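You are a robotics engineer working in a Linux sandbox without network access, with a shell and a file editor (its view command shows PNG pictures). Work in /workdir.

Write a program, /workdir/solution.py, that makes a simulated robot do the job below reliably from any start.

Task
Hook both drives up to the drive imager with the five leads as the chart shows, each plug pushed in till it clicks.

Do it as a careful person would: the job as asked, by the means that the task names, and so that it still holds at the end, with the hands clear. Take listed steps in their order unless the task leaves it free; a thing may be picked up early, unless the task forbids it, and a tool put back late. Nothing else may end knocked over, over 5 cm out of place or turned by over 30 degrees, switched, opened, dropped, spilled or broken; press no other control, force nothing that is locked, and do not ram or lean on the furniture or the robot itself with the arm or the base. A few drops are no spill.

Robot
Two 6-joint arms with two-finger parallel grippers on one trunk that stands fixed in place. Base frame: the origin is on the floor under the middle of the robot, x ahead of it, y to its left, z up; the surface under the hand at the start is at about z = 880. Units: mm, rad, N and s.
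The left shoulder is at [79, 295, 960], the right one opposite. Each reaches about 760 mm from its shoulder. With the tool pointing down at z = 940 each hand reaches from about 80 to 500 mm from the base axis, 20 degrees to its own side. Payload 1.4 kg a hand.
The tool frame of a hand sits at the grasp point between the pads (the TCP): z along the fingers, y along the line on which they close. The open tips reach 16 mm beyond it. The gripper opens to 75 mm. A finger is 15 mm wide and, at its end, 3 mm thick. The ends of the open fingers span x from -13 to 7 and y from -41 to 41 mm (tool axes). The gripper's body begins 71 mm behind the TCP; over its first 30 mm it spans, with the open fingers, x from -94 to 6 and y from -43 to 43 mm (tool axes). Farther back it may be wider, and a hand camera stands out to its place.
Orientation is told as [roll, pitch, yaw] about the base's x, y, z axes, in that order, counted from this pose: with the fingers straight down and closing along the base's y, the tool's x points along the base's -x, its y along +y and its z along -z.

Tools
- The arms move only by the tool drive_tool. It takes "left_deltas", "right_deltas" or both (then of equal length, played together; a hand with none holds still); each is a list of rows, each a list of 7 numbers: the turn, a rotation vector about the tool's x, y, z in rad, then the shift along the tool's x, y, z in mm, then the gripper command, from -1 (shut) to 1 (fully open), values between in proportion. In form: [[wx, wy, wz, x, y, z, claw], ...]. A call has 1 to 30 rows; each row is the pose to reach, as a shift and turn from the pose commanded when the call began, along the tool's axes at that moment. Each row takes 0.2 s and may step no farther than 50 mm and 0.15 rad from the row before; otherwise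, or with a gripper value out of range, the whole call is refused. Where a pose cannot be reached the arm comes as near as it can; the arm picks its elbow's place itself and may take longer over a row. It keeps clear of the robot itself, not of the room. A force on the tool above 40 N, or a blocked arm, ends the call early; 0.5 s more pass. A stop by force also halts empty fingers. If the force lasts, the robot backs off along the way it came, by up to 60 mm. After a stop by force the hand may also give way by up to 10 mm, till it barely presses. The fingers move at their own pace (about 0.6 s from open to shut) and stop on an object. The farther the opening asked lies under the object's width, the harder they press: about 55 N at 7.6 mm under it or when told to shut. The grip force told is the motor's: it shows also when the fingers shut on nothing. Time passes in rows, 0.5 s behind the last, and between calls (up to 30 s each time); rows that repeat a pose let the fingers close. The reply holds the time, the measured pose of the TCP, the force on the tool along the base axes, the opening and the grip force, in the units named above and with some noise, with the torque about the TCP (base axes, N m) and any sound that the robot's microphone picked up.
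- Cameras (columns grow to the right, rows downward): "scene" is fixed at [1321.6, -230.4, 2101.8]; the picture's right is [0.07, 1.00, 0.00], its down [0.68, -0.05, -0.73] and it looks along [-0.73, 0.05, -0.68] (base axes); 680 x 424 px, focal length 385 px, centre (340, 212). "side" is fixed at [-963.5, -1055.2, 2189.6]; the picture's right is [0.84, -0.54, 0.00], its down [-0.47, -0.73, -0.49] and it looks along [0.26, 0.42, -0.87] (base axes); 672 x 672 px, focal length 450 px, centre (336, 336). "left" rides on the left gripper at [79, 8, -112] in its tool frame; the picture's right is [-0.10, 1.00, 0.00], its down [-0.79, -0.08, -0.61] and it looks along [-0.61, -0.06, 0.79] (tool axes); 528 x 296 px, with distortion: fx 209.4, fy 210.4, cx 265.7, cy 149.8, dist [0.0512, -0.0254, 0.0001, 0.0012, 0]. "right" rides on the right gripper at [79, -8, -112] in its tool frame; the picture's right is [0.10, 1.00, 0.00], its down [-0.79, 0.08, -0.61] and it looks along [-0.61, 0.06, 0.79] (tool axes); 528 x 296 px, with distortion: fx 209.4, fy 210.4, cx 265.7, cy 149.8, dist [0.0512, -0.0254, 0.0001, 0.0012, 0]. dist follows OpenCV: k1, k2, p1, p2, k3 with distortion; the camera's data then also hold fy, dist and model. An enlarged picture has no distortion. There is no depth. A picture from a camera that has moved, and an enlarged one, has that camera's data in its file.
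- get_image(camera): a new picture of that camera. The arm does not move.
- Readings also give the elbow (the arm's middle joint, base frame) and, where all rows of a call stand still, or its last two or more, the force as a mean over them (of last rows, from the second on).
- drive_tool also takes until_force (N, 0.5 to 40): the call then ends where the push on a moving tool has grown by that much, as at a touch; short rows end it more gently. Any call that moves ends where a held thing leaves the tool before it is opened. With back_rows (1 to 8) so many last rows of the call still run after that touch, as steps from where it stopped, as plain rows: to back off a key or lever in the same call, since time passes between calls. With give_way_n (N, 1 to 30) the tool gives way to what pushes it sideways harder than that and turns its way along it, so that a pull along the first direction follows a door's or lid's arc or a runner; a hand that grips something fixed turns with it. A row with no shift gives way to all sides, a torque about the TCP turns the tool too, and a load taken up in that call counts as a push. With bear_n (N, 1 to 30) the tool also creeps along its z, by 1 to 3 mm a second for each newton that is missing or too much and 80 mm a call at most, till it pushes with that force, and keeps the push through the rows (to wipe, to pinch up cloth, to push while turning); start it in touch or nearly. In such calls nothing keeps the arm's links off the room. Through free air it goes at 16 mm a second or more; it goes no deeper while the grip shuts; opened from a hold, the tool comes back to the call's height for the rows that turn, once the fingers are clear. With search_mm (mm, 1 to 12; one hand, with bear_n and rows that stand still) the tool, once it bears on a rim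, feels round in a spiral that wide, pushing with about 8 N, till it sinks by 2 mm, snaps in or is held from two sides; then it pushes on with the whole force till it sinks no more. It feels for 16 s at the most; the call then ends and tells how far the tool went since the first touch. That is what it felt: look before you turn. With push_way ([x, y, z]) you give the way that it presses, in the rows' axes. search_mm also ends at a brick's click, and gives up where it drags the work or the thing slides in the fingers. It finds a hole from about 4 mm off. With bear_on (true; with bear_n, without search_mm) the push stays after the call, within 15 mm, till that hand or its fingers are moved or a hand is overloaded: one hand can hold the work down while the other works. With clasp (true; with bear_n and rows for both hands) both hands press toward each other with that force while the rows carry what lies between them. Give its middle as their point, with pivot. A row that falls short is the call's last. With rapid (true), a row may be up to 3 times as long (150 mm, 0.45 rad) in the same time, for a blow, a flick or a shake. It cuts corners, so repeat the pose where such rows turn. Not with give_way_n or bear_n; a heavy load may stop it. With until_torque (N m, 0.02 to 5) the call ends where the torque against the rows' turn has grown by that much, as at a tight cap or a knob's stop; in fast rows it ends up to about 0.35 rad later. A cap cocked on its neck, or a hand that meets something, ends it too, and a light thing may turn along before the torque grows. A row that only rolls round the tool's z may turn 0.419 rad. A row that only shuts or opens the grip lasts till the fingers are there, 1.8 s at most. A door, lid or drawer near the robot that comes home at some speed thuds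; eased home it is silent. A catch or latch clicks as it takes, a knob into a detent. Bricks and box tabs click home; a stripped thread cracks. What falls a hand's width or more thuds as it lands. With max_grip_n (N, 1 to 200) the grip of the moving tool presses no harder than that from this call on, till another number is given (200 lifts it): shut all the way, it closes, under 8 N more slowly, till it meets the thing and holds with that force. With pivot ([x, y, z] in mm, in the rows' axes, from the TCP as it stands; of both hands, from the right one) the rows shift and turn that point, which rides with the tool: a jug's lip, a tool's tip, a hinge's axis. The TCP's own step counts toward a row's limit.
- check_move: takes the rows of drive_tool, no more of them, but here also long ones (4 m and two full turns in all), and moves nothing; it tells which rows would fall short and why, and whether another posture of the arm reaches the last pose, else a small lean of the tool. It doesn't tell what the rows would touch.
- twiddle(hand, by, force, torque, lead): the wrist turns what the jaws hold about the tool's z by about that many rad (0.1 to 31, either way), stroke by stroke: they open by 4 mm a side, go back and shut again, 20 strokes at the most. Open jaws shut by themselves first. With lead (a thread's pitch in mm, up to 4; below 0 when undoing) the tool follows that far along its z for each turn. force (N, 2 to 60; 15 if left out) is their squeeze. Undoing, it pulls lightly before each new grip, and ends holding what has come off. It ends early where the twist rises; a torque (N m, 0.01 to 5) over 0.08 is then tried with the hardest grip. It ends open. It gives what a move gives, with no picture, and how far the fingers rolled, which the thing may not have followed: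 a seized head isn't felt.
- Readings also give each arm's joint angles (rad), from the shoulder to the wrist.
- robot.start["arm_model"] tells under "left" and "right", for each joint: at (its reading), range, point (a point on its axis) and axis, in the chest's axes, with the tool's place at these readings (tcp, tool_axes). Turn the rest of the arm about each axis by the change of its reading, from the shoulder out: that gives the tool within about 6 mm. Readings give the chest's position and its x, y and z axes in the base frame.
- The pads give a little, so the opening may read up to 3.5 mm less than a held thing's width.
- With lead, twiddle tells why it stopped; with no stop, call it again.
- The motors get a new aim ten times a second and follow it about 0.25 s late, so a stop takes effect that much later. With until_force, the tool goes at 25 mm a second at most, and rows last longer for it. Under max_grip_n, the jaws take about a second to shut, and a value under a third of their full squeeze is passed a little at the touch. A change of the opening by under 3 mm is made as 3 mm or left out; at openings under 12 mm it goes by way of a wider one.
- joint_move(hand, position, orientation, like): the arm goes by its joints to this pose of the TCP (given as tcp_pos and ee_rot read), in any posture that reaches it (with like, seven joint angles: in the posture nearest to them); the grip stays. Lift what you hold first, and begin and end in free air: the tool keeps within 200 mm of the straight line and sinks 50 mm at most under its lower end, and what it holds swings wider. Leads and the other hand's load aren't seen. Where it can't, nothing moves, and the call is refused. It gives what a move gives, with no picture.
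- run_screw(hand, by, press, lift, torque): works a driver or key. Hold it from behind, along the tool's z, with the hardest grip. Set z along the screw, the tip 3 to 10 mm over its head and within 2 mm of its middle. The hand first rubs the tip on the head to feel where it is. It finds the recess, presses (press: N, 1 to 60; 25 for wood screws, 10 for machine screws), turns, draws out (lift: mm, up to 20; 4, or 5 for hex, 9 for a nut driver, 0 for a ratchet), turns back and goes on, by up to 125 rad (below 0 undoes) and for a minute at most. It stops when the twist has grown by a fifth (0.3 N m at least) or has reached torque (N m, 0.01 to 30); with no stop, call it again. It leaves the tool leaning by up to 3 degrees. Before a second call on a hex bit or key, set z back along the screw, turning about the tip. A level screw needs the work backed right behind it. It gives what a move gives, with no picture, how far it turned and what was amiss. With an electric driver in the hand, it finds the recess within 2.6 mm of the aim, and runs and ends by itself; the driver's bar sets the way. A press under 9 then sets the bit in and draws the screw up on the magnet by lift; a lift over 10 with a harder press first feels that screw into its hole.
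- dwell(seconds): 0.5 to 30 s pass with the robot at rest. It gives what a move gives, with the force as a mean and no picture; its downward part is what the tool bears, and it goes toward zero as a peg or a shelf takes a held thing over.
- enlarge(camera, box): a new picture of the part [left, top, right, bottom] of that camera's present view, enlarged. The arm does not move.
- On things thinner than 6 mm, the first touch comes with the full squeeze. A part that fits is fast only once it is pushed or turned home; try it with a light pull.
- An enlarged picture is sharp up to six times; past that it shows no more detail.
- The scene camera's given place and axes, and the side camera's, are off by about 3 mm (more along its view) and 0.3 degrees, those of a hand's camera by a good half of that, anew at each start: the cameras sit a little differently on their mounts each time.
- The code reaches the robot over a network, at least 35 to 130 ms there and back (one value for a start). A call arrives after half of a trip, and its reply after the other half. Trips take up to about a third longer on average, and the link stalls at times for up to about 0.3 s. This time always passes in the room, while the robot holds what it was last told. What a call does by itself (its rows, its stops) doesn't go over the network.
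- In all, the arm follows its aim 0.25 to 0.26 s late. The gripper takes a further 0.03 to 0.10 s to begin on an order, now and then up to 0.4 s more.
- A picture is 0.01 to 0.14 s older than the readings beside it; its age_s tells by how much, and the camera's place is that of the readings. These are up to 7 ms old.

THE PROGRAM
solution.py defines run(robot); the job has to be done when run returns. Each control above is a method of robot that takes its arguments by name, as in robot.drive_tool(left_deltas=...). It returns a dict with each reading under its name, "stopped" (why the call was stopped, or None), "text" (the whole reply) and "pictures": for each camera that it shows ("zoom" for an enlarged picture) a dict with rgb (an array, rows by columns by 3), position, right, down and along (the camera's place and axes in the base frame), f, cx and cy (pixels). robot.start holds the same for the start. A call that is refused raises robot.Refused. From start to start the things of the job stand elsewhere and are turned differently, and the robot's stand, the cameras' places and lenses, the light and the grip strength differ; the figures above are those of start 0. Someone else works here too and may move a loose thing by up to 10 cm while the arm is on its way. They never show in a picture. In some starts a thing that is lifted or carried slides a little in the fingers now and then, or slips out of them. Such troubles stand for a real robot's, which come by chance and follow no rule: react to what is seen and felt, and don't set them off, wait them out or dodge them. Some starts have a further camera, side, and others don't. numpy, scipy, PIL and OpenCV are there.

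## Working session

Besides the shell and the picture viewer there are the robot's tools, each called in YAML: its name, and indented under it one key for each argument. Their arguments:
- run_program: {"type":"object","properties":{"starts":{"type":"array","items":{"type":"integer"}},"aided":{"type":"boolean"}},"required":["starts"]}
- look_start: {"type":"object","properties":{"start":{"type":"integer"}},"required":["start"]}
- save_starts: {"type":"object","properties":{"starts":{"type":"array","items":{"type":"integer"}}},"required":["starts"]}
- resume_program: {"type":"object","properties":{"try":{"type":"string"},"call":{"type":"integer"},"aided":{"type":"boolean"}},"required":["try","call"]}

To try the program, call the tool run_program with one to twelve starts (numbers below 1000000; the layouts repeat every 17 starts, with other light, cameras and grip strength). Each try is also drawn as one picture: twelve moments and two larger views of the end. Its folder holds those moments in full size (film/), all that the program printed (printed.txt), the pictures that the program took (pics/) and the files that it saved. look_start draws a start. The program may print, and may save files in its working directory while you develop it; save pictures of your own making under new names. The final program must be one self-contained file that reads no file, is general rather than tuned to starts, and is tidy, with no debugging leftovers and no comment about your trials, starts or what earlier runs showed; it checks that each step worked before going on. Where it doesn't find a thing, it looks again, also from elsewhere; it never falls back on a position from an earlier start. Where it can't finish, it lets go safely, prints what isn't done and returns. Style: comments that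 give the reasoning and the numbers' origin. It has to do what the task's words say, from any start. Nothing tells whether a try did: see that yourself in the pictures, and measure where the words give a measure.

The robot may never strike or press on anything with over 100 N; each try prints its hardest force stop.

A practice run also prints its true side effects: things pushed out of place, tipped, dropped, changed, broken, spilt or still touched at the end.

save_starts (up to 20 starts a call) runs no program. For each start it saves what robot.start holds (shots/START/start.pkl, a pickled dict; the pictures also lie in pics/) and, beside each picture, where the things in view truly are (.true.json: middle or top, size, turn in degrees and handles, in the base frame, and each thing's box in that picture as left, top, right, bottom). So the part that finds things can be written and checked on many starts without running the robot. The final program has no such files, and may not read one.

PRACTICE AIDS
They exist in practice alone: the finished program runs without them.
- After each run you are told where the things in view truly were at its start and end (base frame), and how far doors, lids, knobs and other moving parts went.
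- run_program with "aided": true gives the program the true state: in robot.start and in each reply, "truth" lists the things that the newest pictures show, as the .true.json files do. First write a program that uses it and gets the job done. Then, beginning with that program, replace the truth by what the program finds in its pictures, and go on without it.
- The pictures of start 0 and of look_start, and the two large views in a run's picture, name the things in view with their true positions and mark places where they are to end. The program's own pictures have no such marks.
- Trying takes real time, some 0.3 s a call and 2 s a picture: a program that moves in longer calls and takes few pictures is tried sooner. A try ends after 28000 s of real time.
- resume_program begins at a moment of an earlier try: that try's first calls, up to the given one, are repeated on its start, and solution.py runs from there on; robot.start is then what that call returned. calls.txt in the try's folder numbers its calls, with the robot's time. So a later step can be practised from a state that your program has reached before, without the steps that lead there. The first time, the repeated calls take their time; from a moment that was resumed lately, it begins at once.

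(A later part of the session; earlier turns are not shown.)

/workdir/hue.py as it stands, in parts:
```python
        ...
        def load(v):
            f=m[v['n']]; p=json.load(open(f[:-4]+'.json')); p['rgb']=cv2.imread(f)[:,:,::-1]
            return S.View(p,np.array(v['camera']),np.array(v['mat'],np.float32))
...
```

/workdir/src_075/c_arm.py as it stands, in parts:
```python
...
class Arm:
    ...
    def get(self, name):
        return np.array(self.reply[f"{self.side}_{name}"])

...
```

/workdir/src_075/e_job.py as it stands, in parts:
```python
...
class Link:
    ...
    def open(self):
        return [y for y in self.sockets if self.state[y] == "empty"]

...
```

View /workdir/v/m.png

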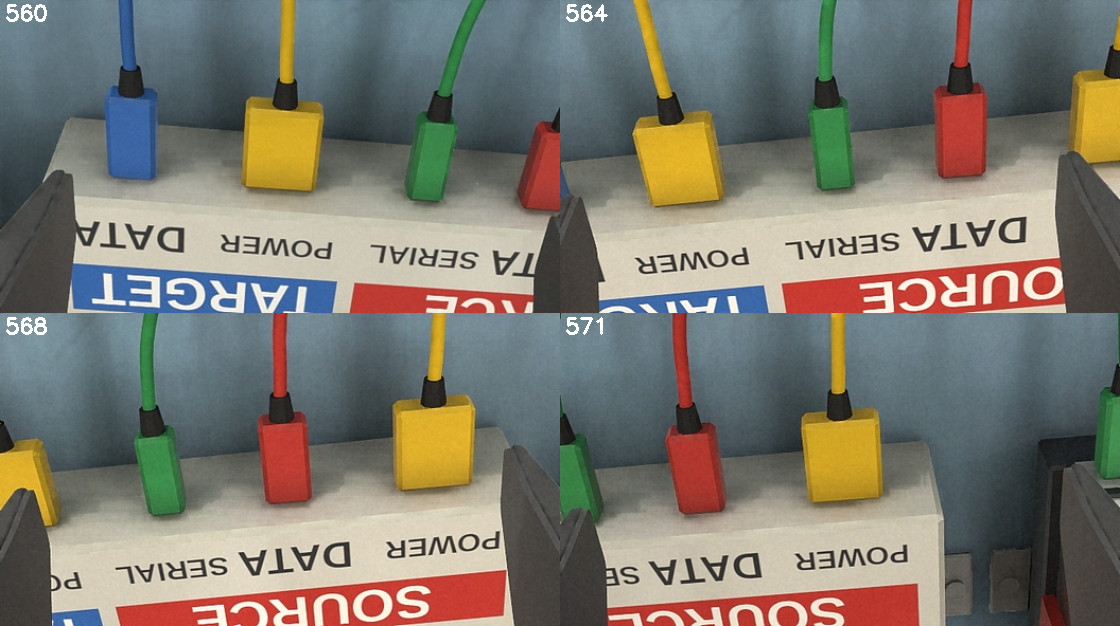

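run_program:
  starts: [454,455,456,457,458,617,702,853,931,12345,98765,424242]

```text
start 454: the program ran to its end; ended at 690 s after 499 calls; force stops 0; side effects: none; picture: runs/076_start454/film.png
truly, at the start (base frame, mm): red data lead middle [321.0, -119.0, 743.0]; red data plug middle [393.0, -54.0, 745.0], turned -65.0 degrees; red data plug middle [417.0, -105.0, 745.0], turned -65.0 degrees; yellow power lead middle [580.0, 410.0, 743.0]; yellow power plug middle [674.0, 390.0, 745.0], turned -119.0 degrees; yellow power plug middle [647.0, 341.0, 745.0], turned -119.0 degrees; green serial lead middle [339.0, 31.0, 743.0]; green serial plug middle [434.0, 43.0, 745.0], turned -99.0 degrees; green serial plug middle [425.0, -12.0, 745.0], turned -99.0 degrees; yellow power lead middle [361.0, -298.0, 743.0]; yellow power plug middle [439.0, -241.0, 745.0], turned -70.0 degrees; yellow power plug middle [458.0, -293.0, 745.0], turned -70.0 degrees; blue data lead middle [308.0, 128.0, 743.0]; blue data plug middle [395.0, 170.0, 745.0], turned -81.0 degrees; blue data plug middle [404.0, 114.0, 745.0], turned -81.0 degrees
truly, at the end (base frame, mm): red data lead middle [382.0, 141.0, 759.0]; red data plug middle [466.0, 225.0, 776.0], turned -90.0 degrees; red data plug middle [466.0, 58.0, 776.0], turned -91.0 degrees; yellow power lead middle [381.0, 186.0, 761.0]; yellow power plug middle [466.0, 264.0, 776.0], turned -90.0 degrees; yellow power plug middle [466.0, 105.0, 775.0], turned -90.0 degrees; green serial lead middle [384.0, 105.0, 758.0]; green serial plug middle [466.0, 192.0, 776.0], turned -90.0 degrees; green serial plug middle [466.0, 18.0, 776.0], turned -90.0 degrees; yellow power lead middle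 [379.0, -101.0, 759.0]; yellow power plug middle [466.0, -30.0, 775.0], turned -90.0 degrees; yellow power plug middle [466.0, -170.0, 776.0], turned -90.0 degrees; blue data lead middle [378.0, -145.0, 761.0]; blue data plug middle [466.0, -77.0, 776.0], turned -90.0 degrees; blue data plug middle [466.0, -214.0, 776.0], turned -90.0 degrees; plug-in power module middle [320.0, 573.0, 763.0], turned -90.0 degrees
All ten plugs are home.

start 455: the program ran to its end; ended at 639 s after 480 calls; force stops 0; side effects: none; picture: runs/076_start455/film.png
truly, at the start (base frame, mm): red data lead middle [316.0, -176.0, 743.0]; red data plug middle [409.0, -153.0, 745.0], turned -93.0 degrees; red data plug middle [406.0, -209.0, 745.0], turned -93.0 degrees; yellow power lead middle [631.0, 270.0, 743.0]; yellow power plug middle [713.0, 238.0, 745.0], turned -113.0 degrees; yellow power plug middle [691.0, 187.0, 745.0], turned -113.0 degrees; green serial lead middle [297.0, -45.0, 743.0]; green serial plug middle [393.0, -33.0, 745.0], turned -99.0 degrees; green serial plug middle [383.0, -88.0, 745.0], turned -100.0 degrees; yellow power lead middle [411.0, -402.0, 743.0]; yellow power plug middle [496.0, -357.0, 745.0], turned -79.0 degrees; yellow power plug middle [507.0, -412.0, 745.0], turned -79.0 degrees; blue data lead middle [338.0, 34.0, 743.0]; blue data plug middle [431.0, 60.0, 745.0], turned -90.0 degrees; blue data plug middle [430.0, 4.0, 745.0], turned -91.0 degrees
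truly, at the end (base frame, mm): red data lead middle [382.0, 91.0, 759.0]; red data plug middle [466.0, 175.0, 776.0], turned -90.0 degrees; red data plug middle [466.0, 8.0, 776.0], turned -91.0 degrees; yellow power lead middle [383.0, 146.0, 760.0]; yellow power plug middle [466.0, 214.0, 776.0], turned -90.0 degrees; yellow power plug middle [466.0, 55.0, 776.0], turned -90.0 degrees; green serial lead middle [384.0, 55.0, 758.0]; green serial plug middle [466.0, 142.0, 776.0], turned -90.0 degrees; green serial plug middle [466.0, -32.0, 776.0], turned -90.0 degrees; yellow power lead middle [379.0, -151.0, 758.0]; yellow power plug middle [466.0, -80.0, 776.0], turned -90.0 degrees; yellow power plug middle [466.0, -220.0, 776.0], turned -90.0 degrees; blue data lead middle [378.0, -195.0, 761.0]; blue data plug middle [466.0, -127.0, 776.0], turned -90.0 degrees; blue data plug middle [466.0, -264.0, 776.0], turned -91.0 degrees; plug-in power module middle [320.0, 523.0, 763.0], turned -90.0 degrees
All ten plugs are home.

start 456: the program ran to its end; ended at 741 s after 527 calls; force stops 0; side effects: none; picture: runs/076_start456/film.png
truly, at the start (base frame, mm): red data lead middle [303.0, -152.0, 743.0]; red data plug middle [394.0, -120.0, 745.0], turned -87.0 degrees; red data plug middle [396.0, -176.0, 745.0], turned -87.0 degrees; yellow power lead middle [534.0, 341.0, 743.0]; yellow power plug middle [621.0, 383.0, 745.0], turned -81.0 degrees; yellow power plug middle [630.0, 328.0, 745.0], turned -81.0 degrees; green serial lead middle [347.0, -21.0, 743.0]; green serial plug middle [440.0, 3.0, 745.0], turned -92.0 degrees; green serial plug middle [438.0, -53.0, 745.0], turned -92.0 degrees; yellow power lead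 middle [484.0, -412.0, 743.0]; yellow power plug middle [577.0, -387.0, 745.0], turned -92.0 degrees; yellow power plug middle [575.0, -443.0, 745.0], turned -92.0 degrees; blue data lead middle [348.0, 123.0, 743.0]; blue data plug middle [439.0, 153.0, 745.0], turned -88.0 degrees; blue data plug middle [441.0, 97.0, 745.0], turned -88.0 degrees
truly, at the end (base frame, mm): red data lead middle [383.0, 91.0, 758.0]; red data plug middle [466.0, 175.0, 776.0], turned -90.0 degrees; red data plug middle [466.0, 8.0, 776.0], turned -91.0 degrees; yellow power lead middle [381.0, 134.0, 760.0]; yellow power plug middle [466.0, 214.0, 776.0], turned -90.0 degrees; yellow power plug middle [466.0, 55.0, 776.0], turned -90.0 degrees; green serial lead middle [385.0, 57.0, 758.0]; green serial plug middle [466.0, 142.0, 775.0], turned -90.0 degrees; green serial plug middle [466.0, -32.0, 776.0], turned -90.0 degrees; yellow power lead middle [379.0, -151.0, 758.0]; yellow power plug middle [466.0, -80.0, 776.0], turned -90.0 degrees; yellow power plug middle [466.0, -220.0, 776.0], turned -90.0 degrees; blue data lead middle [378.0, -194.0, 759.0]; blue data plug middle [466.0, -127.0, 776.0], turned -90.0 degrees; blue data plug middle [466.0, -264.0, 776.0], turned -91.0 degrees; plug-in power module middle [320.0, 523.0, 763.0], turned -90.0 degrees
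All ten plugs are home.

start 457: the program ran to its end; ended at 846 s after 592 calls; force stops 0; side effects: none; picture: runs/076_start457/film.png
truly, at the start (base frame, mm): red data lead middle [289.0, 91.0, 744.0]; red data plug middle [384.0, 114.0, 746.0], turned -93.0 degrees; red data plug middle [378.0, 58.0, 745.0], turned -92.0 degrees; yellow power lead middle [615.0, 457.0, 743.0]; yellow power plug middle [708.0, 482.0, 745.0], turned -92.0 degrees; yellow power plug middle [707.0, 426.0, 745.0], turned -92.0 degrees; green serial lead middle [355.0, 107.0, 743.0]; green serial plug middle [440.0, 151.0, 745.0], turned -79.0 degrees; green serial plug middle [451.0, 96.0, 745.0], turned -79.0 degrees; yellow power lead middle [438.0, -264.0, 743.0]; yellow power plug middle [527.0, -226.0, 745.0], turned -83.0 degrees; yellow power plug middle [533.0, -281.0, 745.0], turned -83.0 degrees; blue data lead middle [391.0, 277.0, 743.0]; blue data plug middle [477.0, 321.0, 745.0], turned -79.0 degrees; blue data plug middle [487.0, 266.0, 745.0], turned -79.0 degrees; plug-in power module middle [370.0, 673.0, 763.0], turned -90.0 degrees
truly, at the end (base frame, mm): red data lead middle [432.0, 244.0, 761.0]; red data plug middle [516.0, 325.0, 776.0], turned -90.0 degrees; red data plug middle [516.0, 158.0, 776.0], turned -91.0 degrees; yellow power lead middle [468.0, 266.0, 765.0]; yellow power plug middle [516.0, 363.0, 776.0], turned -89.0 degrees; yellow power plug middle [516.0, 205.0, 776.0], turned -91.0 degrees; green serial lead middle [433.0, 205.0, 759.0]; green serial plug middle [516.0, 292.0, 775.0], turned -90.0 degrees; green serial plug middle [516.0, 118.0, 776.0], turned -90.0 degrees; yellow power lead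 middle [429.0, 1.0, 759.0]; yellow power plug middle [516.0, 70.0, 776.0], turned -90.0 degrees; yellow power plug middle [516.0, -70.0, 776.0], turned -91.0 degrees; blue data lead middle [428.0, -44.0, 760.0]; blue data plug middle [516.0, 23.0, 776.0], turned -90.0 degrees; blue data plug middle [516.0, -114.0, 776.0], turned -91.0 degrees
All ten plugs are home.

start 458: the program ran to its end; ended at 815 s after 564 calls; force stops 1, the hardest at 40 N; side effects: none; picture: runs/076_start458/film.png
truly, at the start (base frame, mm): red data lead middle [252.0, -16.0, 743.0]; red data plug middle [346.0, 6.0, 745.0], turned -94.0 degrees; red data plug middle [343.0, -50.0, 745.0], turned -94.0 degrees; yellow power lead middle [352.0, 465.0, 743.0]; yellow power plug middle [449.0, 471.0, 745.0], turned -104.0 degrees; yellow power plug middle [436.0, 416.0, 745.0], turned -103.0 degrees; green serial lead middle [339.0, 67.0, 743.0]; green serial plug middle [435.0, 94.0, 745.0], turned -95.0 degrees; green serial plug middle [431.0, 38.0, 745.0], turned -95.0 degrees; yellow power lead middle [392.0, -338.0, 743.0]; yellow power plug middle [457.0, -267.0, 745.0], turned -59.0 degrees; yellow power plug middle [486.0, -314.0, 745.0], turned -59.0 degrees; blue data lead middle [236.0, 94.0, 742.0]; blue data plug middle [327.0, 122.0, 745.0], turned -90.0 degrees; blue data plug middle [329.0, 66.0, 746.0], turned -91.0 degrees
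truly, at the end (base frame, mm): red data lead middle [382.0, 189.0, 760.0]; red data plug middle [466.0, 274.0, 776.0], turned -88.0 degrees; red data plug middle [466.0, 108.0, 776.0], turned -91.0 degrees; yellow power lead middle [381.0, 234.0, 760.0]; yellow power plug middle [466.0, 314.0, 776.0], turned -90.0 degrees; yellow power plug middle [466.0, 155.0, 776.0], turned -90.0 degrees; green serial lead middle [384.0, 152.0, 758.0]; green serial plug middle [466.0, 242.0, 775.0], turned -90.0 degrees; green serial plug middle [466.0, 68.0, 776.0], turned -90.0 degrees; yellow power lead middle [379.0, -50.0, 759.0]; yellow power plug middle [466.0, 20.0, 776.0], turned -89.0 degrees; yellow power plug middle [466.0, -120.0, 776.0], turned -92.0 degrees; blue data lead middle [380.0, -94.0, 761.0]; blue data plug middle [466.0, -164.0, 776.0], turned 88.0 degrees; blue data plug middle [466.0, -27.0, 776.0], turned 90.0 degrees; laser printer cord middle [584.0, -566.0, 937.0]
All ten plugs are home.

start 617: the program ran to its end; ended at 1302 s after 914 calls; force stops 0; side effects: none; picture: runs/076_start617/film.png
truly, at the start (base frame, mm): red data lead middle [304.0, -79.0, 743.0]; red data plug middle [400.0, -95.0, 745.0], turned -115.0 degrees; red data plug middle [375.0, -141.0, 745.0], turned -115.0 degrees; yellow power lead middle [401.0, 318.0, 743.0]; yellow power plug middle [475.0, 380.0, 745.0], turned -67.0 degrees; yellow power plug middle [497.0, 329.0, 745.0], turned -67.0 degrees; green serial lead middle [312.0, -8.0, 768.0]; green serial plug middle [392.0, 18.0, 746.0], turned -42.0 degrees; green serial plug middle [404.0, -30.0, 749.0], turned -15.0 degrees; yellow power lead middle [630.0, -330.0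, 743.0]; yellow power plug middle [674.0, -238.0, 745.0], turned -70.0 degrees; yellow power plug middle [693.0, -291.0, 745.0], turned -70.0 degrees; blue data lead middle [336.0, 96.0, 743.0]; blue data plug middle [432.0, 105.0, 745.0], turned -101.0 degrees; blue data plug middle [421.0, 50.0, 745.0], turned -101.0 degrees; plug-in power module middle [320.0, 523.0, 763.0], turned -90.0 degrees
truly, at the end (base frame, mm): red data lead middle [382.0, 91.0, 761.0]; red data plug middle [466.0, 175.0, 776.0], turned -90.0 degrees; red data plug middle [466.0, 8.0, 776.0], turned -90.0 degrees; yellow power lead middle [379.0, 134.0, 764.0]; yellow power plug middle [465.0, 214.0, 776.0], turned -90.0 degrees; yellow power plug middle [466.0, 55.0, 775.0], turned -91.0 degrees; green serial lead middle [384.0, 55.0, 757.0]; green serial plug middle [466.0, 142.0, 776.0], turned -90.0 degrees; green serial plug middle [466.0, -32.0, 776.0], turned -90.0 degrees; yellow power lead middle [408.0, -153.0, 772.0]; yellow power plug middle [466.0, -80.0, 776.0], turned 90.0 degrees; yellow power plug middle [465.0, -219.0, 776.0], turned -93.0 degrees; blue data lead middle [381.0, -175.0, 768.0]; blue data plug middle [466.0, -127.0, 775.0], turned -89.0 degrees; blue data plug middle [466.0, -263.0, 776.0], turned -94.0 degrees; plug-in power module middle [320.0, 523.0, 763.0], turned -90.0 degrees
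All ten plugs are home.

start 702: the program ran to its end; ended at 778 s after 551 calls; force stops 0; side effects: none; picture: runs/076_start702/film.png
truly, at the start (base frame, mm): red data lead middle [304.0, -79.0, 743.0]; red data plug middle [400.0, -95.0, 745.0], turned -115.0 degrees; red data plug middle [375.0, -141.0, 745.0], turned -115.0 degrees; yellow power lead middle [401.0, 318.0, 743.0]; yellow power plug middle [475.0, 380.0, 745.0], turned -67.0 degrees; yellow power plug middle [497.0, 329.0, 745.0], turned -67.0 degrees; green serial lead middle [312.0, -8.0, 768.0]; green serial plug middle [392.0, 18.0, 746.0], turned -42.0 degrees; green serial plug middle [404.0, -30.0, 749.0], turned -15.0 degrees; yellow power lead middle [630.0, -330.0, 743.0]; yellow power plug middle [674.0, -238.0, 745.0], turned -70.0 degrees; yellow power plug middle [693.0, -291.0, 745.0], turned -70.0 degrees; blue data lead middle [336.0, 96.0, 743.0]; blue data plug middle [432.0, 105.0, 745.0], turned -101.0 degrees; blue data plug middle [421.0, 50.0, 745.0], turned -101.0 degrees; plug-in power module middle [320.0, 523.0, 763.0], turned -90.0 degrees
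truly, at the end (base frame, mm): red data lead middle [382.0, 91.0, 758.0]; red data plug middle [466.0, 175.0, 776.0], turned -89.0 degrees; red data plug middle [466.0, 8.0, 776.0], turned -91.0 degrees; yellow power lead middle [382.0, 133.0, 759.0]; yellow power plug middle [466.0, 214.0, 776.0], turned -90.0 degrees; yellow power plug middle [466.0, 55.0, 776.0], turned -90.0 degrees; green serial lead middle [384.0, 55.0, 758.0]; green serial plug middle [466.0, 142.0, 776.0], turned -90.0 degrees; green serial plug middle [466.0, -32.0, 776.0], turned -90.0 degrees; yellow power lead middle [389.0, -173.0, 759.0]; yellow power plug middle [466.0, -80.0, 776.0], turned -90.0 degrees; yellow power plug middle [466.0, -220.0, 776.0], turned -90.0 degrees; blue data lead middle [379.0, -194.0, 758.0]; blue data plug middle [466.0, -127.0, 776.0], turned -89.0 degrees; blue data plug middle [466.0, -264.0, 776.0], turned -91.0 degrees; plug-in power module middle [320.0, 523.0, 763.0], turned -90.0 degrees
All ten plugs are home.

start 853: the program ran to its end; ended at 793 s after 572 calls; force stops 1, the hardest at 41 N; side effects: none; picture: runs/076_start853/film.png
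truly, at the start (base frame, mm): red data lead middle [364.0, -42.0, 743.0]; red data plug middle [460.0, -49.0, 745.0], turned -111.0 degrees; red data plug middle [439.0, -101.0, 745.0], turned -111.0 degrees; yellow power lead middle [639.0, 427.0, 743.0]; yellow power plug middle [735.0, 420.0, 745.0], turned -110.0 degrees; yellow power plug middle [716.0, 368.0, 745.0], turned -110.0 degrees; green serial lead middle [358.0, 73.0, 744.0]; green serial plug middle [455.0, 75.0, 746.0], turned -106.0 degrees; green serial plug middle [438.0, 21.0, 745.0], turned -105.0 degrees; yellow power lead middle [677.0, -359.0, 742.0]; yellow power plug middle [736.0, -283.0, 745.0], turned -55.0 degrees; yellow power plug middle [768.0, -329.0, 745.0], turned -55.0 degrees; blue data lead middle [388.0, 104.0, 743.0]; blue data plug middle [447.0, 178.0, 745.0], turned -60.0 degrees; blue data plug middle [484.0, 132.0, 745.0], turned -57.0 degrees; laser printer cord middle [634.0, -566.0, 937.0]
truly, at the end (base frame, mm): red data lead middle [432.0, 192.0, 761.0]; red data plug middle [516.0, 275.0, 776.0], turned -89.0 degrees; red data plug middle [516.0, 109.0, 776.0], turned -91.0 degrees; yellow power lead middle [430.0, 235.0, 765.0]; yellow power plug middle [516.0, 314.0, 776.0], turned -90.0 degrees; yellow power plug middle [516.0, 155.0, 775.0], turned -91.0 degrees; green serial lead middle [434.0, 155.0, 758.0]; green serial plug middle [516.0, 242.0, 775.0], turned -90.0 degrees; green serial plug middle [516.0, 68.0, 776.0], turned -90.0 degrees; yellow power lead middle [428.0, -51.0, 759.0]; yellow power plug middle [515.0, 19.0, 775.0], turned -88.0 degrees; yellow power plug middle [516.0, -120.0, 776.0], turned -91.0 degrees; blue data lead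 middle [429.0, -95.0, 759.0]; blue data plug middle [516.0, -27.0, 776.0], turned -89.0 degrees; blue data plug middle [516.0, -164.0, 776.0], turned -90.0 degrees
All ten plugs are home.

start 931: the program ran to its end; ended at 693 s after 488 calls; force stops 0; side effects: none; picture: runs/076_start931/film.png
truly, at the start (base frame, mm): red data lead middle [316.0, -176.0, 743.0]; red data plug middle [409.0, -153.0, 745.0], turned -93.0 degrees; red data plug middle [406.0, -209.0, 745.0], turned -93.0 degrees; yellow power lead middle [631.0, 270.0, 743.0]; yellow power plug middle [713.0, 238.0, 745.0], turned -113.0 degrees; yellow power plug middle [691.0, 187.0, 745.0], turned -113.0 degrees; green serial lead middle [297.0, -45.0, 743.0]; green serial plug middle [393.0, -33.0, 745.0], turned -99.0 degrees; green serial plug middle [383.0, -88.0, 745.0], turned -100.0 degrees; yellow power lead middle [411.0, -402.0, 743.0]; yellow power plug middle [496.0, -357.0, 745.0], turned -79.0 degrees; yellow power plug middle [507.0, -412.0, 745.0], turned -79.0 degrees; blue data lead middle [338.0, 34.0, 743.0]; blue data plug middle [431.0, 60.0, 745.0], turned -90.0 degrees; blue data plug middle [430.0, 4.0, 745.0], turned -91.0 degrees; hook-up chart middle [743.0, -163.0, 873.0], turned -88.0 degrees
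truly, at the end (base frame, mm): red data lead middle [382.0, 91.0, 759.0]; red data plug middle [466.0, 175.0, 776.0], turned -90.0 degrees; red data plug middle [466.0, 8.0, 776.0], turned -91.0 degrees; yellow power lead middle [383.0, 146.0, 760.0]; yellow power plug middle [466.0, 214.0, 776.0], turned -90.0 degrees; yellow power plug middle [466.0, 55.0, 776.0], turned -90.0 degrees; green serial lead middle [384.0, 55.0, 758.0]; green serial plug middle [466.0, 142.0, 776.0], turned -90.0 degrees; green serial plug middle [466.0, -32.0, 776.0], turned -90.0 degrees; yellow power lead middle [379.0, -151.0, 758.0]; yellow power plug middle [466.0, -80.0, 776.0], turned -90.0 degrees; yellow power plug middle [465.0, -220.0, 775.0], turned -91.0 degrees; blue data lead middle [378.0, -194.0, 759.0]; blue data plug middle [466.0, -127.0, 776.0], turned -90.0 degrees; blue data plug middle [466.0, -264.0, 776.0], turned -91.0 degrees; plug-in power module middle [320.0, 523.0, 763.0], turned -90.0 degrees
All ten plugs are home.

start 12345: the program ran to its end; ended at 747 s after 528 calls; force stops 0; side effects: none; picture: runs/076_start12345/film.png
truly, at the start (base frame, mm): red data lead middle [364.0, -42.0, 743.0]; red data plug middle [460.0, -49.0, 745.0], turned -111.0 degrees; red data plug middle [439.0, -102.0, 745.0], turned -111.0 degrees; yellow power lead middle [639.0, 427.0, 743.0]; yellow power plug middle [735.0, 420.0, 745.0], turned -110.0 degrees; yellow power plug middle [716.0, 368.0, 745.0], turned -110.0 degrees; green serial lead middle [358.0, 73.0, 744.0]; green serial plug middle [455.0, 75.0, 746.0], turned -106.0 degrees; green serial plug middle [438.0, 21.0, 745.0], turned -105.0 degrees; yellow power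 lead middle [676.0, -359.0, 742.0]; yellow power plug middle [736.0, -283.0, 745.0], turned -55.0 degrees; yellow power plug middle [768.0, -329.0, 745.0], turned -55.0 degrees; blue data lead middle [388.0, 104.0, 743.0]; blue data plug middle [447.0, 178.0, 745.0], turned -60.0 degrees; blue data plug middle [484.0, 132.0, 745.0], turned -57.0 degrees; plug-in power module middle [370.0, 623.0, 763.0], turned -90.0 degrees
truly, at the end (base frame, mm): red data lead middle [433.0, 191.0, 759.0]; red data plug middle [516.0, 275.0, 776.0], turned -90.0 degrees; red data plug middle [516.0, 108.0, 776.0], turned -90.0 degrees; yellow power lead middle [432.0, 233.0, 775.0]; yellow power plug middle [516.0, 314.0, 775.0], turned -90.0 degrees; yellow power plug middle [516.0, 155.0, 776.0], turned -90.0 degrees; green serial lead middle [435.0, 155.0, 757.0]; green serial plug middle [516.0, 242.0, 776.0], turned -90.0 degrees; green serial plug middle [516.0, 68.0, 776.0], turned -90.0 degrees; yellow power lead middle [428.0, -50.0, 761.0]; yellow power plug middle [516.0, 20.0, 775.0], turned -90.0 degrees; yellow power plug middle [516.0, -120.0, 776.0], turned -90.0 degrees; blue data lead middle [428.0, -95.0, 762.0]; blue data plug middle [516.0, -27.0, 776.0], turned -90.0 degrees; blue data plug middle [516.0, -164.0, 776.0], turned -90.0 degrees
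All ten plugs are home.

start 98765: the program ran to its end; ended at 2425 s after 1660 calls; force stops 1, the hardest at 40 N; side effects: none; picture: runs/076_start98765/film.png
truly, at the start (base frame, mm): red data lead middle [321.0, -119.0, 743.0]; red data plug middle [393.0, -54.0, 745.0], turned -65.0 degrees; red data plug middle [417.0, -105.0, 745.0], turned -65.0 degrees; yellow power lead middle [580.0, 410.0, 743.0]; yellow power plug middle [674.0, 390.0, 745.0], turned -119.0 degrees; yellow power plug middle [647.0, 341.0, 745.0], turned -119.0 degrees; green serial lead middle [339.0, 31.0, 743.0]; green serial plug middle [434.0, 43.0, 745.0], turned -99.0 degrees; green serial plug middle [425.0, -12.0, 745.0], turned -99.0 degrees; yellow power lead middle [361.0, -298.0, 743.0]; yellow power plug middle [439.0, -241.0, 745.0], turned -70.0 degrees; yellow power plug middle [458.0, -293.0, 745.0], turned -70.0 degrees; blue data lead middle [308.0, 128.0, 743.0]; blue data plug middle [395.0, 170.0, 745.0], turned -81.0 degrees; blue data plug middle [404.0, 114.0, 745.0], turned -81.0 degrees; slim graphics card middle [465.0, 570.0, 783.0], turned -90.0 degrees
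truly, at the end (base frame, mm): red data lead middle [401.0, 139.0, 766.0]; red data plug middle [466.0, 225.0, 775.0], turned -90.0 degrees; red data plug middle [466.0, 58.0, 776.0], turned 90.0 degrees; yellow power lead middle [413.0, 183.0, 771.0]; yellow power plug middle [466.0, 264.0, 776.0], turned -89.0 degrees; yellow power plug middle [466.0, 105.0, 776.0], turned -92.0 degrees; green serial lead middle [385.0, 112.0, 757.0]; green serial plug middle [466.0, 192.0, 775.0], turned -90.0 degrees; green serial plug middle [466.0, 18.0, 776.0], turned -91.0 degrees; yellow power lead middle [379.0, -101.0, 758.0]; yellow power plug middle [466.0, -30.0, 776.0], turned -89.0 degrees; yellow power plug middle [466.0, -170.0, 776.0], turned -90.0 degrees; blue data lead middle [379.0, -145.0, 759.0]; blue data plug middle [466.0, -77.0, 776.0], turned -89.0 degrees; blue data plug middle [466.0, -214.0, 776.0], turned -90.0 degrees; plug-in power module middle [320.0, 573.0, 763.0], turned -90.0 degrees
All ten plugs are home.

start 424242: the program ran to its end; ended at 644 s after 469 calls; force stops 1, the hardest at 40 N; side effects: none; picture: runs/076_start424242/film.png
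truly, at the start (base frame, mm): red data lead middle [341.0, -49.0, 743.0]; red data plug middle [436.0, -64.0, 745.0], turned -116.0 degrees; red data plug middle [411.0, -115.0, 745.0], turned -116.0 degrees; yellow power lead middle [478.0, 474.0, 743.0]; yellow power plug middle [570.0, 445.0, 745.0], turned -124.0 degrees; yellow power plug middle [539.0, 399.0, 745.0], turned -124.0 degrees; green serial lead middle [316.0, 59.0, 743.0]; green serial plug middle [411.0, 41.0, 745.0], turned -118.0 degrees; green serial plug middle [385.0, -9.0, 745.0], turned -118.0 degrees; yellow power lead middle [598.0, -301.0, 743.0]; yellow power plug middle [694.0, -275.0, 745.0], turned -99.0 degrees; yellow power plug middle [685.0, -330.0, 745.0], turned -99.0 degrees; blue data lead middle [341.0, 158.0, 743.0]; blue data plug middle [437.0, 146.0, 745.0], turned -114.0 degrees; blue data plug middle [414.0, 94.0, 745.0], turned -114.0 degrees; laser printer cord middle [584.0, -616.0, 937.0]
truly, at the end (base frame, mm): red data lead middle [382.0, 141.0, 759.0]; red data plug middle [466.0, 225.0, 776.0], turned -89.0 degrees; red data plug middle [466.0, 58.0, 776.0], turned -90.0 degrees; yellow power lead middle [381.0, 184.0, 760.0]; yellow power plug middle [466.0, 264.0, 776.0], turned -90.0 degrees; yellow power plug middle [466.0, 105.0, 776.0], turned -90.0 degrees; green serial lead middle [384.0, 105.0, 758.0]; green serial plug middle [466.0, 192.0, 776.0], turned -90.0 degrees; green serial plug middle [466.0, 18.0, 776.0], turned -90.0 degrees; yellow power lead middle [379.0, -93.0, 761.0]; yellow power plug middle [466.0, -170.0, 776.0], turned 89.0 degrees; yellow power plug middle [466.0, -30.0, 776.0], turned 90.0 degrees; blue data lead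 middle [378.0, -145.0, 761.0]; blue data plug middle [466.0, -77.0, 776.0], turned -89.0 degrees; blue data plug middle [466.0, -214.0, 776.0], turned -90.0 degrees; plug-in power module middle [320.0, 573.0, 763.0], turned -90.0 degrees
All ten plugs are home.
```

View /workdir/runs/076_start98765/film.png

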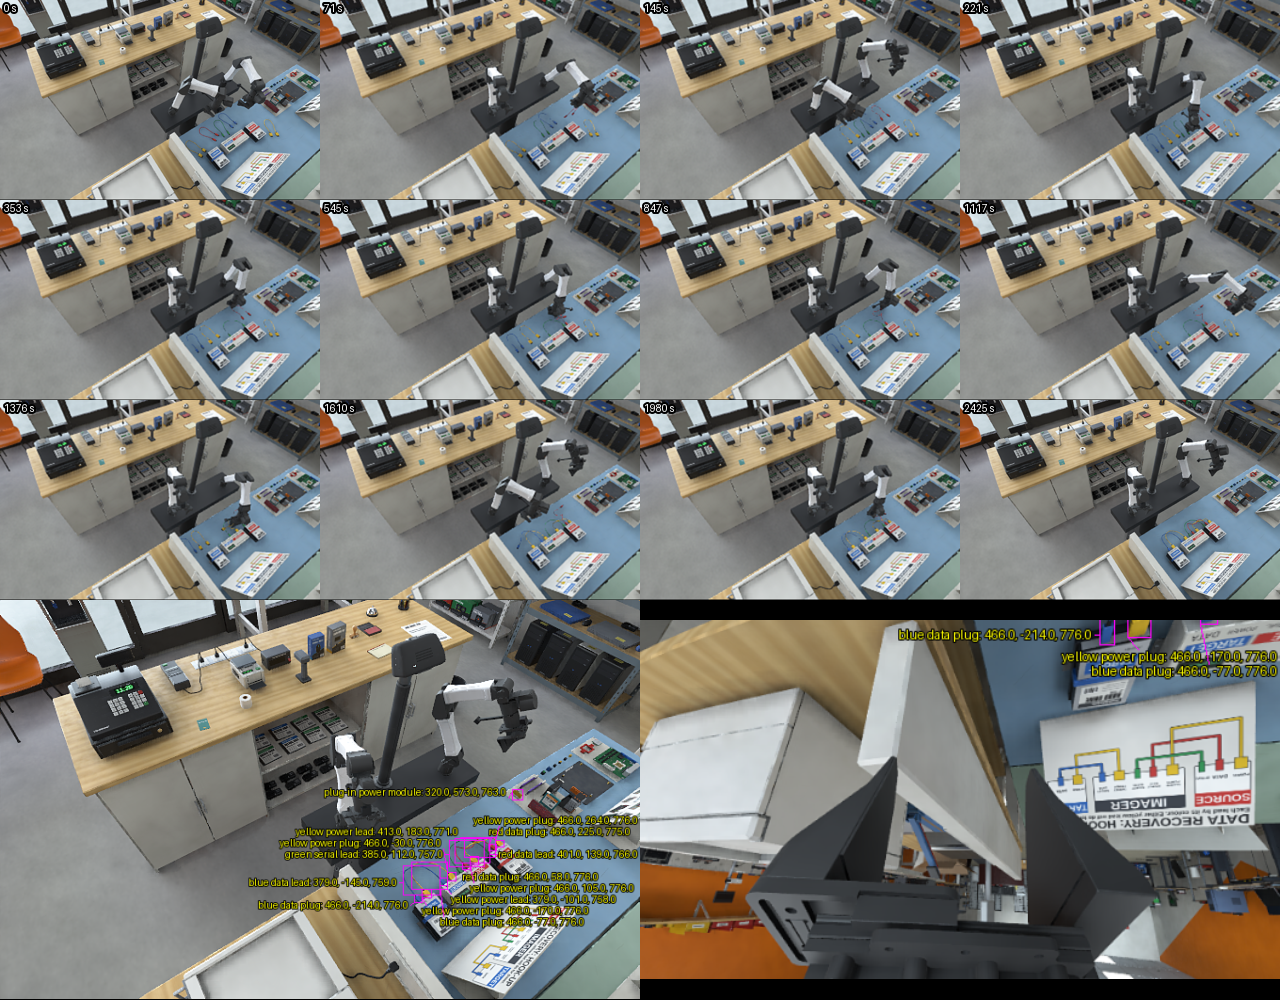

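View /workdir/runs/076_start617/film.png

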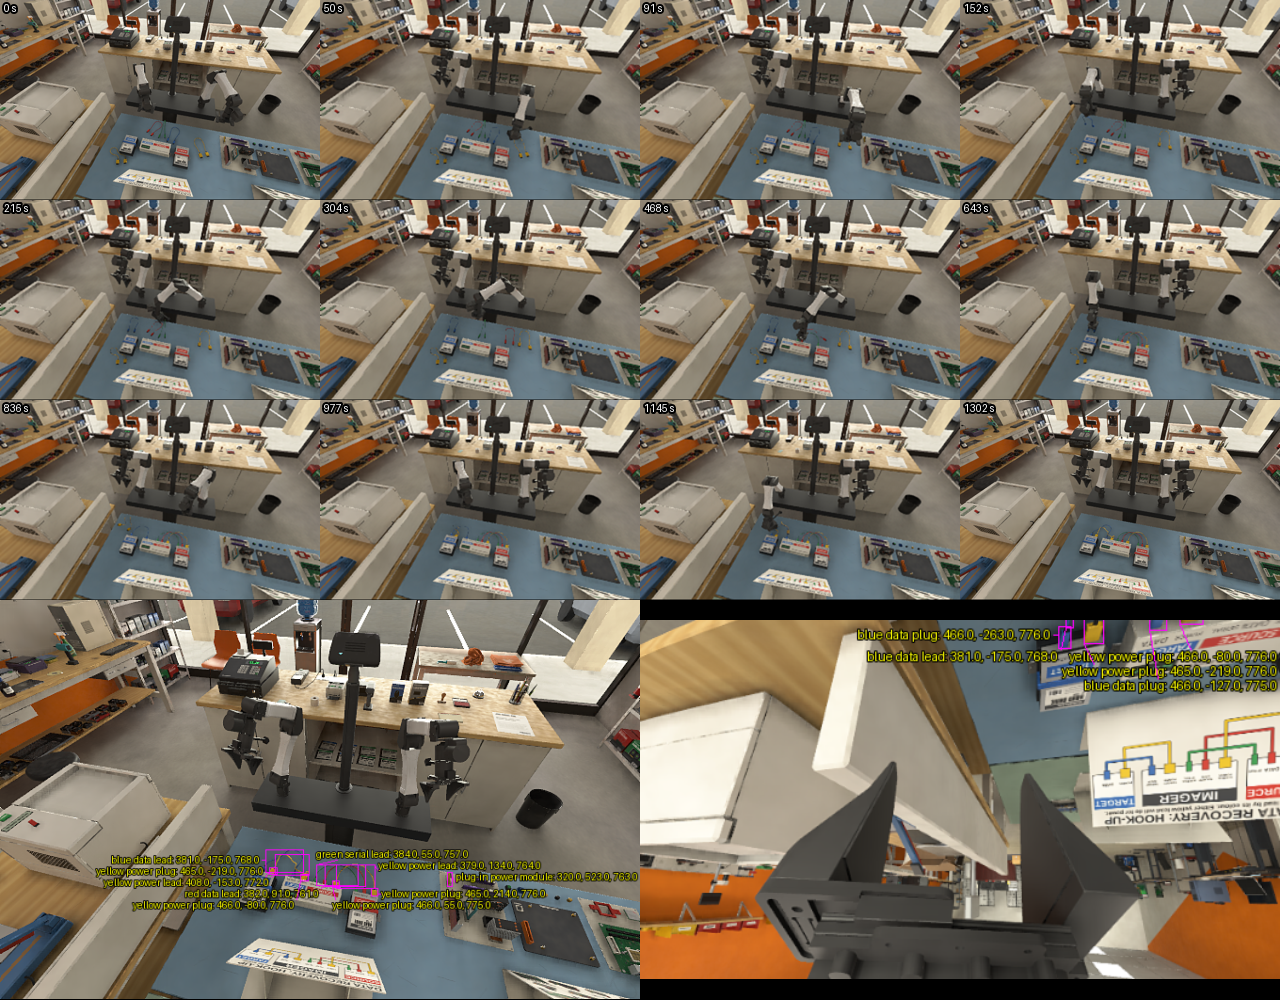

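```bash
cd /workdir && cat > /tmp/mont.py <<'E'
import cv2,numpy as np,glob,sys,json
run=sys.argv[1]; lo,hi,n=int(sys.argv[2]),int(sys.argv[3]),int(sys.argv[4])
fs=sorted(glob.glob(f'runs/{run}/pics/*.png'),key=lambda f:int(f.split('/')[-1].split('_')[0]))
sel=[]
for f in fs:
    k=int(f.split('/')[-1].split('_')[0])
    if not lo<=k<=hi: continue
    j=json.load(open(f[:-4]+'.json'))
    p=j.get('position') or j.get('pos')
    if p[2]>1060 and ('left' in f or 'right' in f or 'zoom' in f): sel.append((k,f,p))
print(len(fs),len(sel))
idx=np.linspace(0,len(sel)-1,n).round().astype(int)
ims=[]
for i in idx:
    k,f,p=sel[i]; im=cv2.imread(f); im=cv2.resize(im,(400,225),interpolation=cv2.INTER_AREA); cv2.putText(im,str(k),(5,20),0,0.6,(255,255,255),2); ims.append(im)
cv2.imwrite('v/m.png',np.vstack([np.hstack(ims[i:i+4]) for i in range(0,n,4)]))
E
ls runs/076_start98765/pics | sed 's/^[0-9]*_//' | sort | uniq -c; cat $(ls runs/076_start98765/pics/*.json | sed -n 20p) | head -c 500; echo; python3 /tmp/mont.py 076_start98765 150 1700 20
```

```text
      1 left.json
      1 left.png
      1 right.json
      1 right.png
      1 scene.json
      1 scene.png
      1 side.json
      1 side.png
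    535 zoom.json
    535 zoom.png
{"position": [191.6, -187.8, 1110.3], "right": [-0.0772, 0.997, 0.0062], "down": [0.7668, 0.0555, 0.6395], "along": [0.6373, 0.0542, -0.7687], "f": 368.4, "cx": 269.1, "cy": 251.3, "age_s": 0.046}
539 243
```

View /workdir/v/m.png

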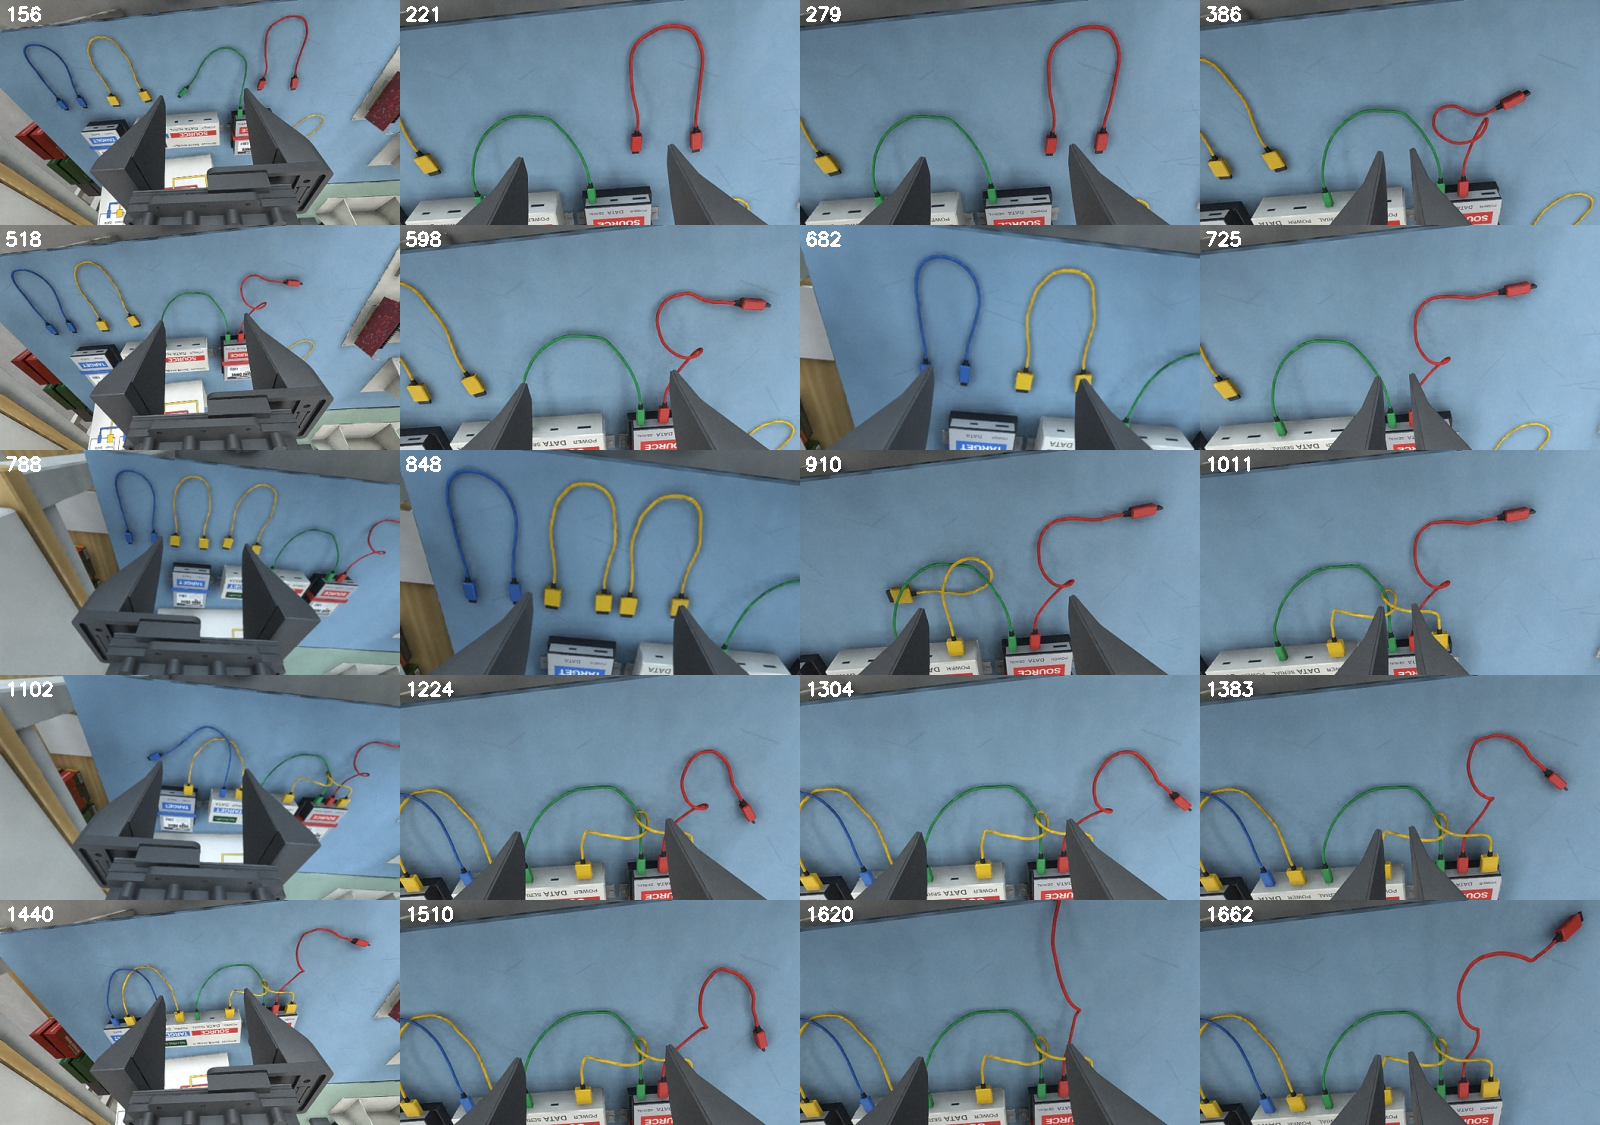

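```bash
cd /workdir && cat > /tmp/mont2.py <<'E'
import cv2,numpy as np,glob,sys,json
run=sys.argv[1]; lo,hi,n=int(sys.argv[2]),int(sys.argv[3]),int(sys.argv[4])
fs=sorted(glob.glob(f'runs/{run}/pics/*.png'),key=lambda f:int(f.split('/')[-1].split('_')[0]))
sel=[(int(f.split('/')[-1].split('_')[0]),f) for f in fs]
sel=[s for s in sel if lo<=s[0]<=hi]
print(len(sel))
idx=np.unique(np.linspace(0,len(sel)-1,n).round().astype(int))
ims=[]
for i in idx:
    k,f=sel[i]; im=cv2.imread(f); im=cv2.resize(im,(320,180),interpolation=cv2.INTER_AREA); cv2.putText(im,str(k),(5,20),0,0.6,(255,255,255),2); ims.append(im)
while len(ims)%5: ims.append(ims[0]*0)
cv2.imwrite('v/m.png',np.vstack([np.hstack(ims[i:i+5]) for i in range(0,len(ims),5)]))
E
python3 /tmp/mont2.py 076_start98765 221 390 35
```

```text
47
```

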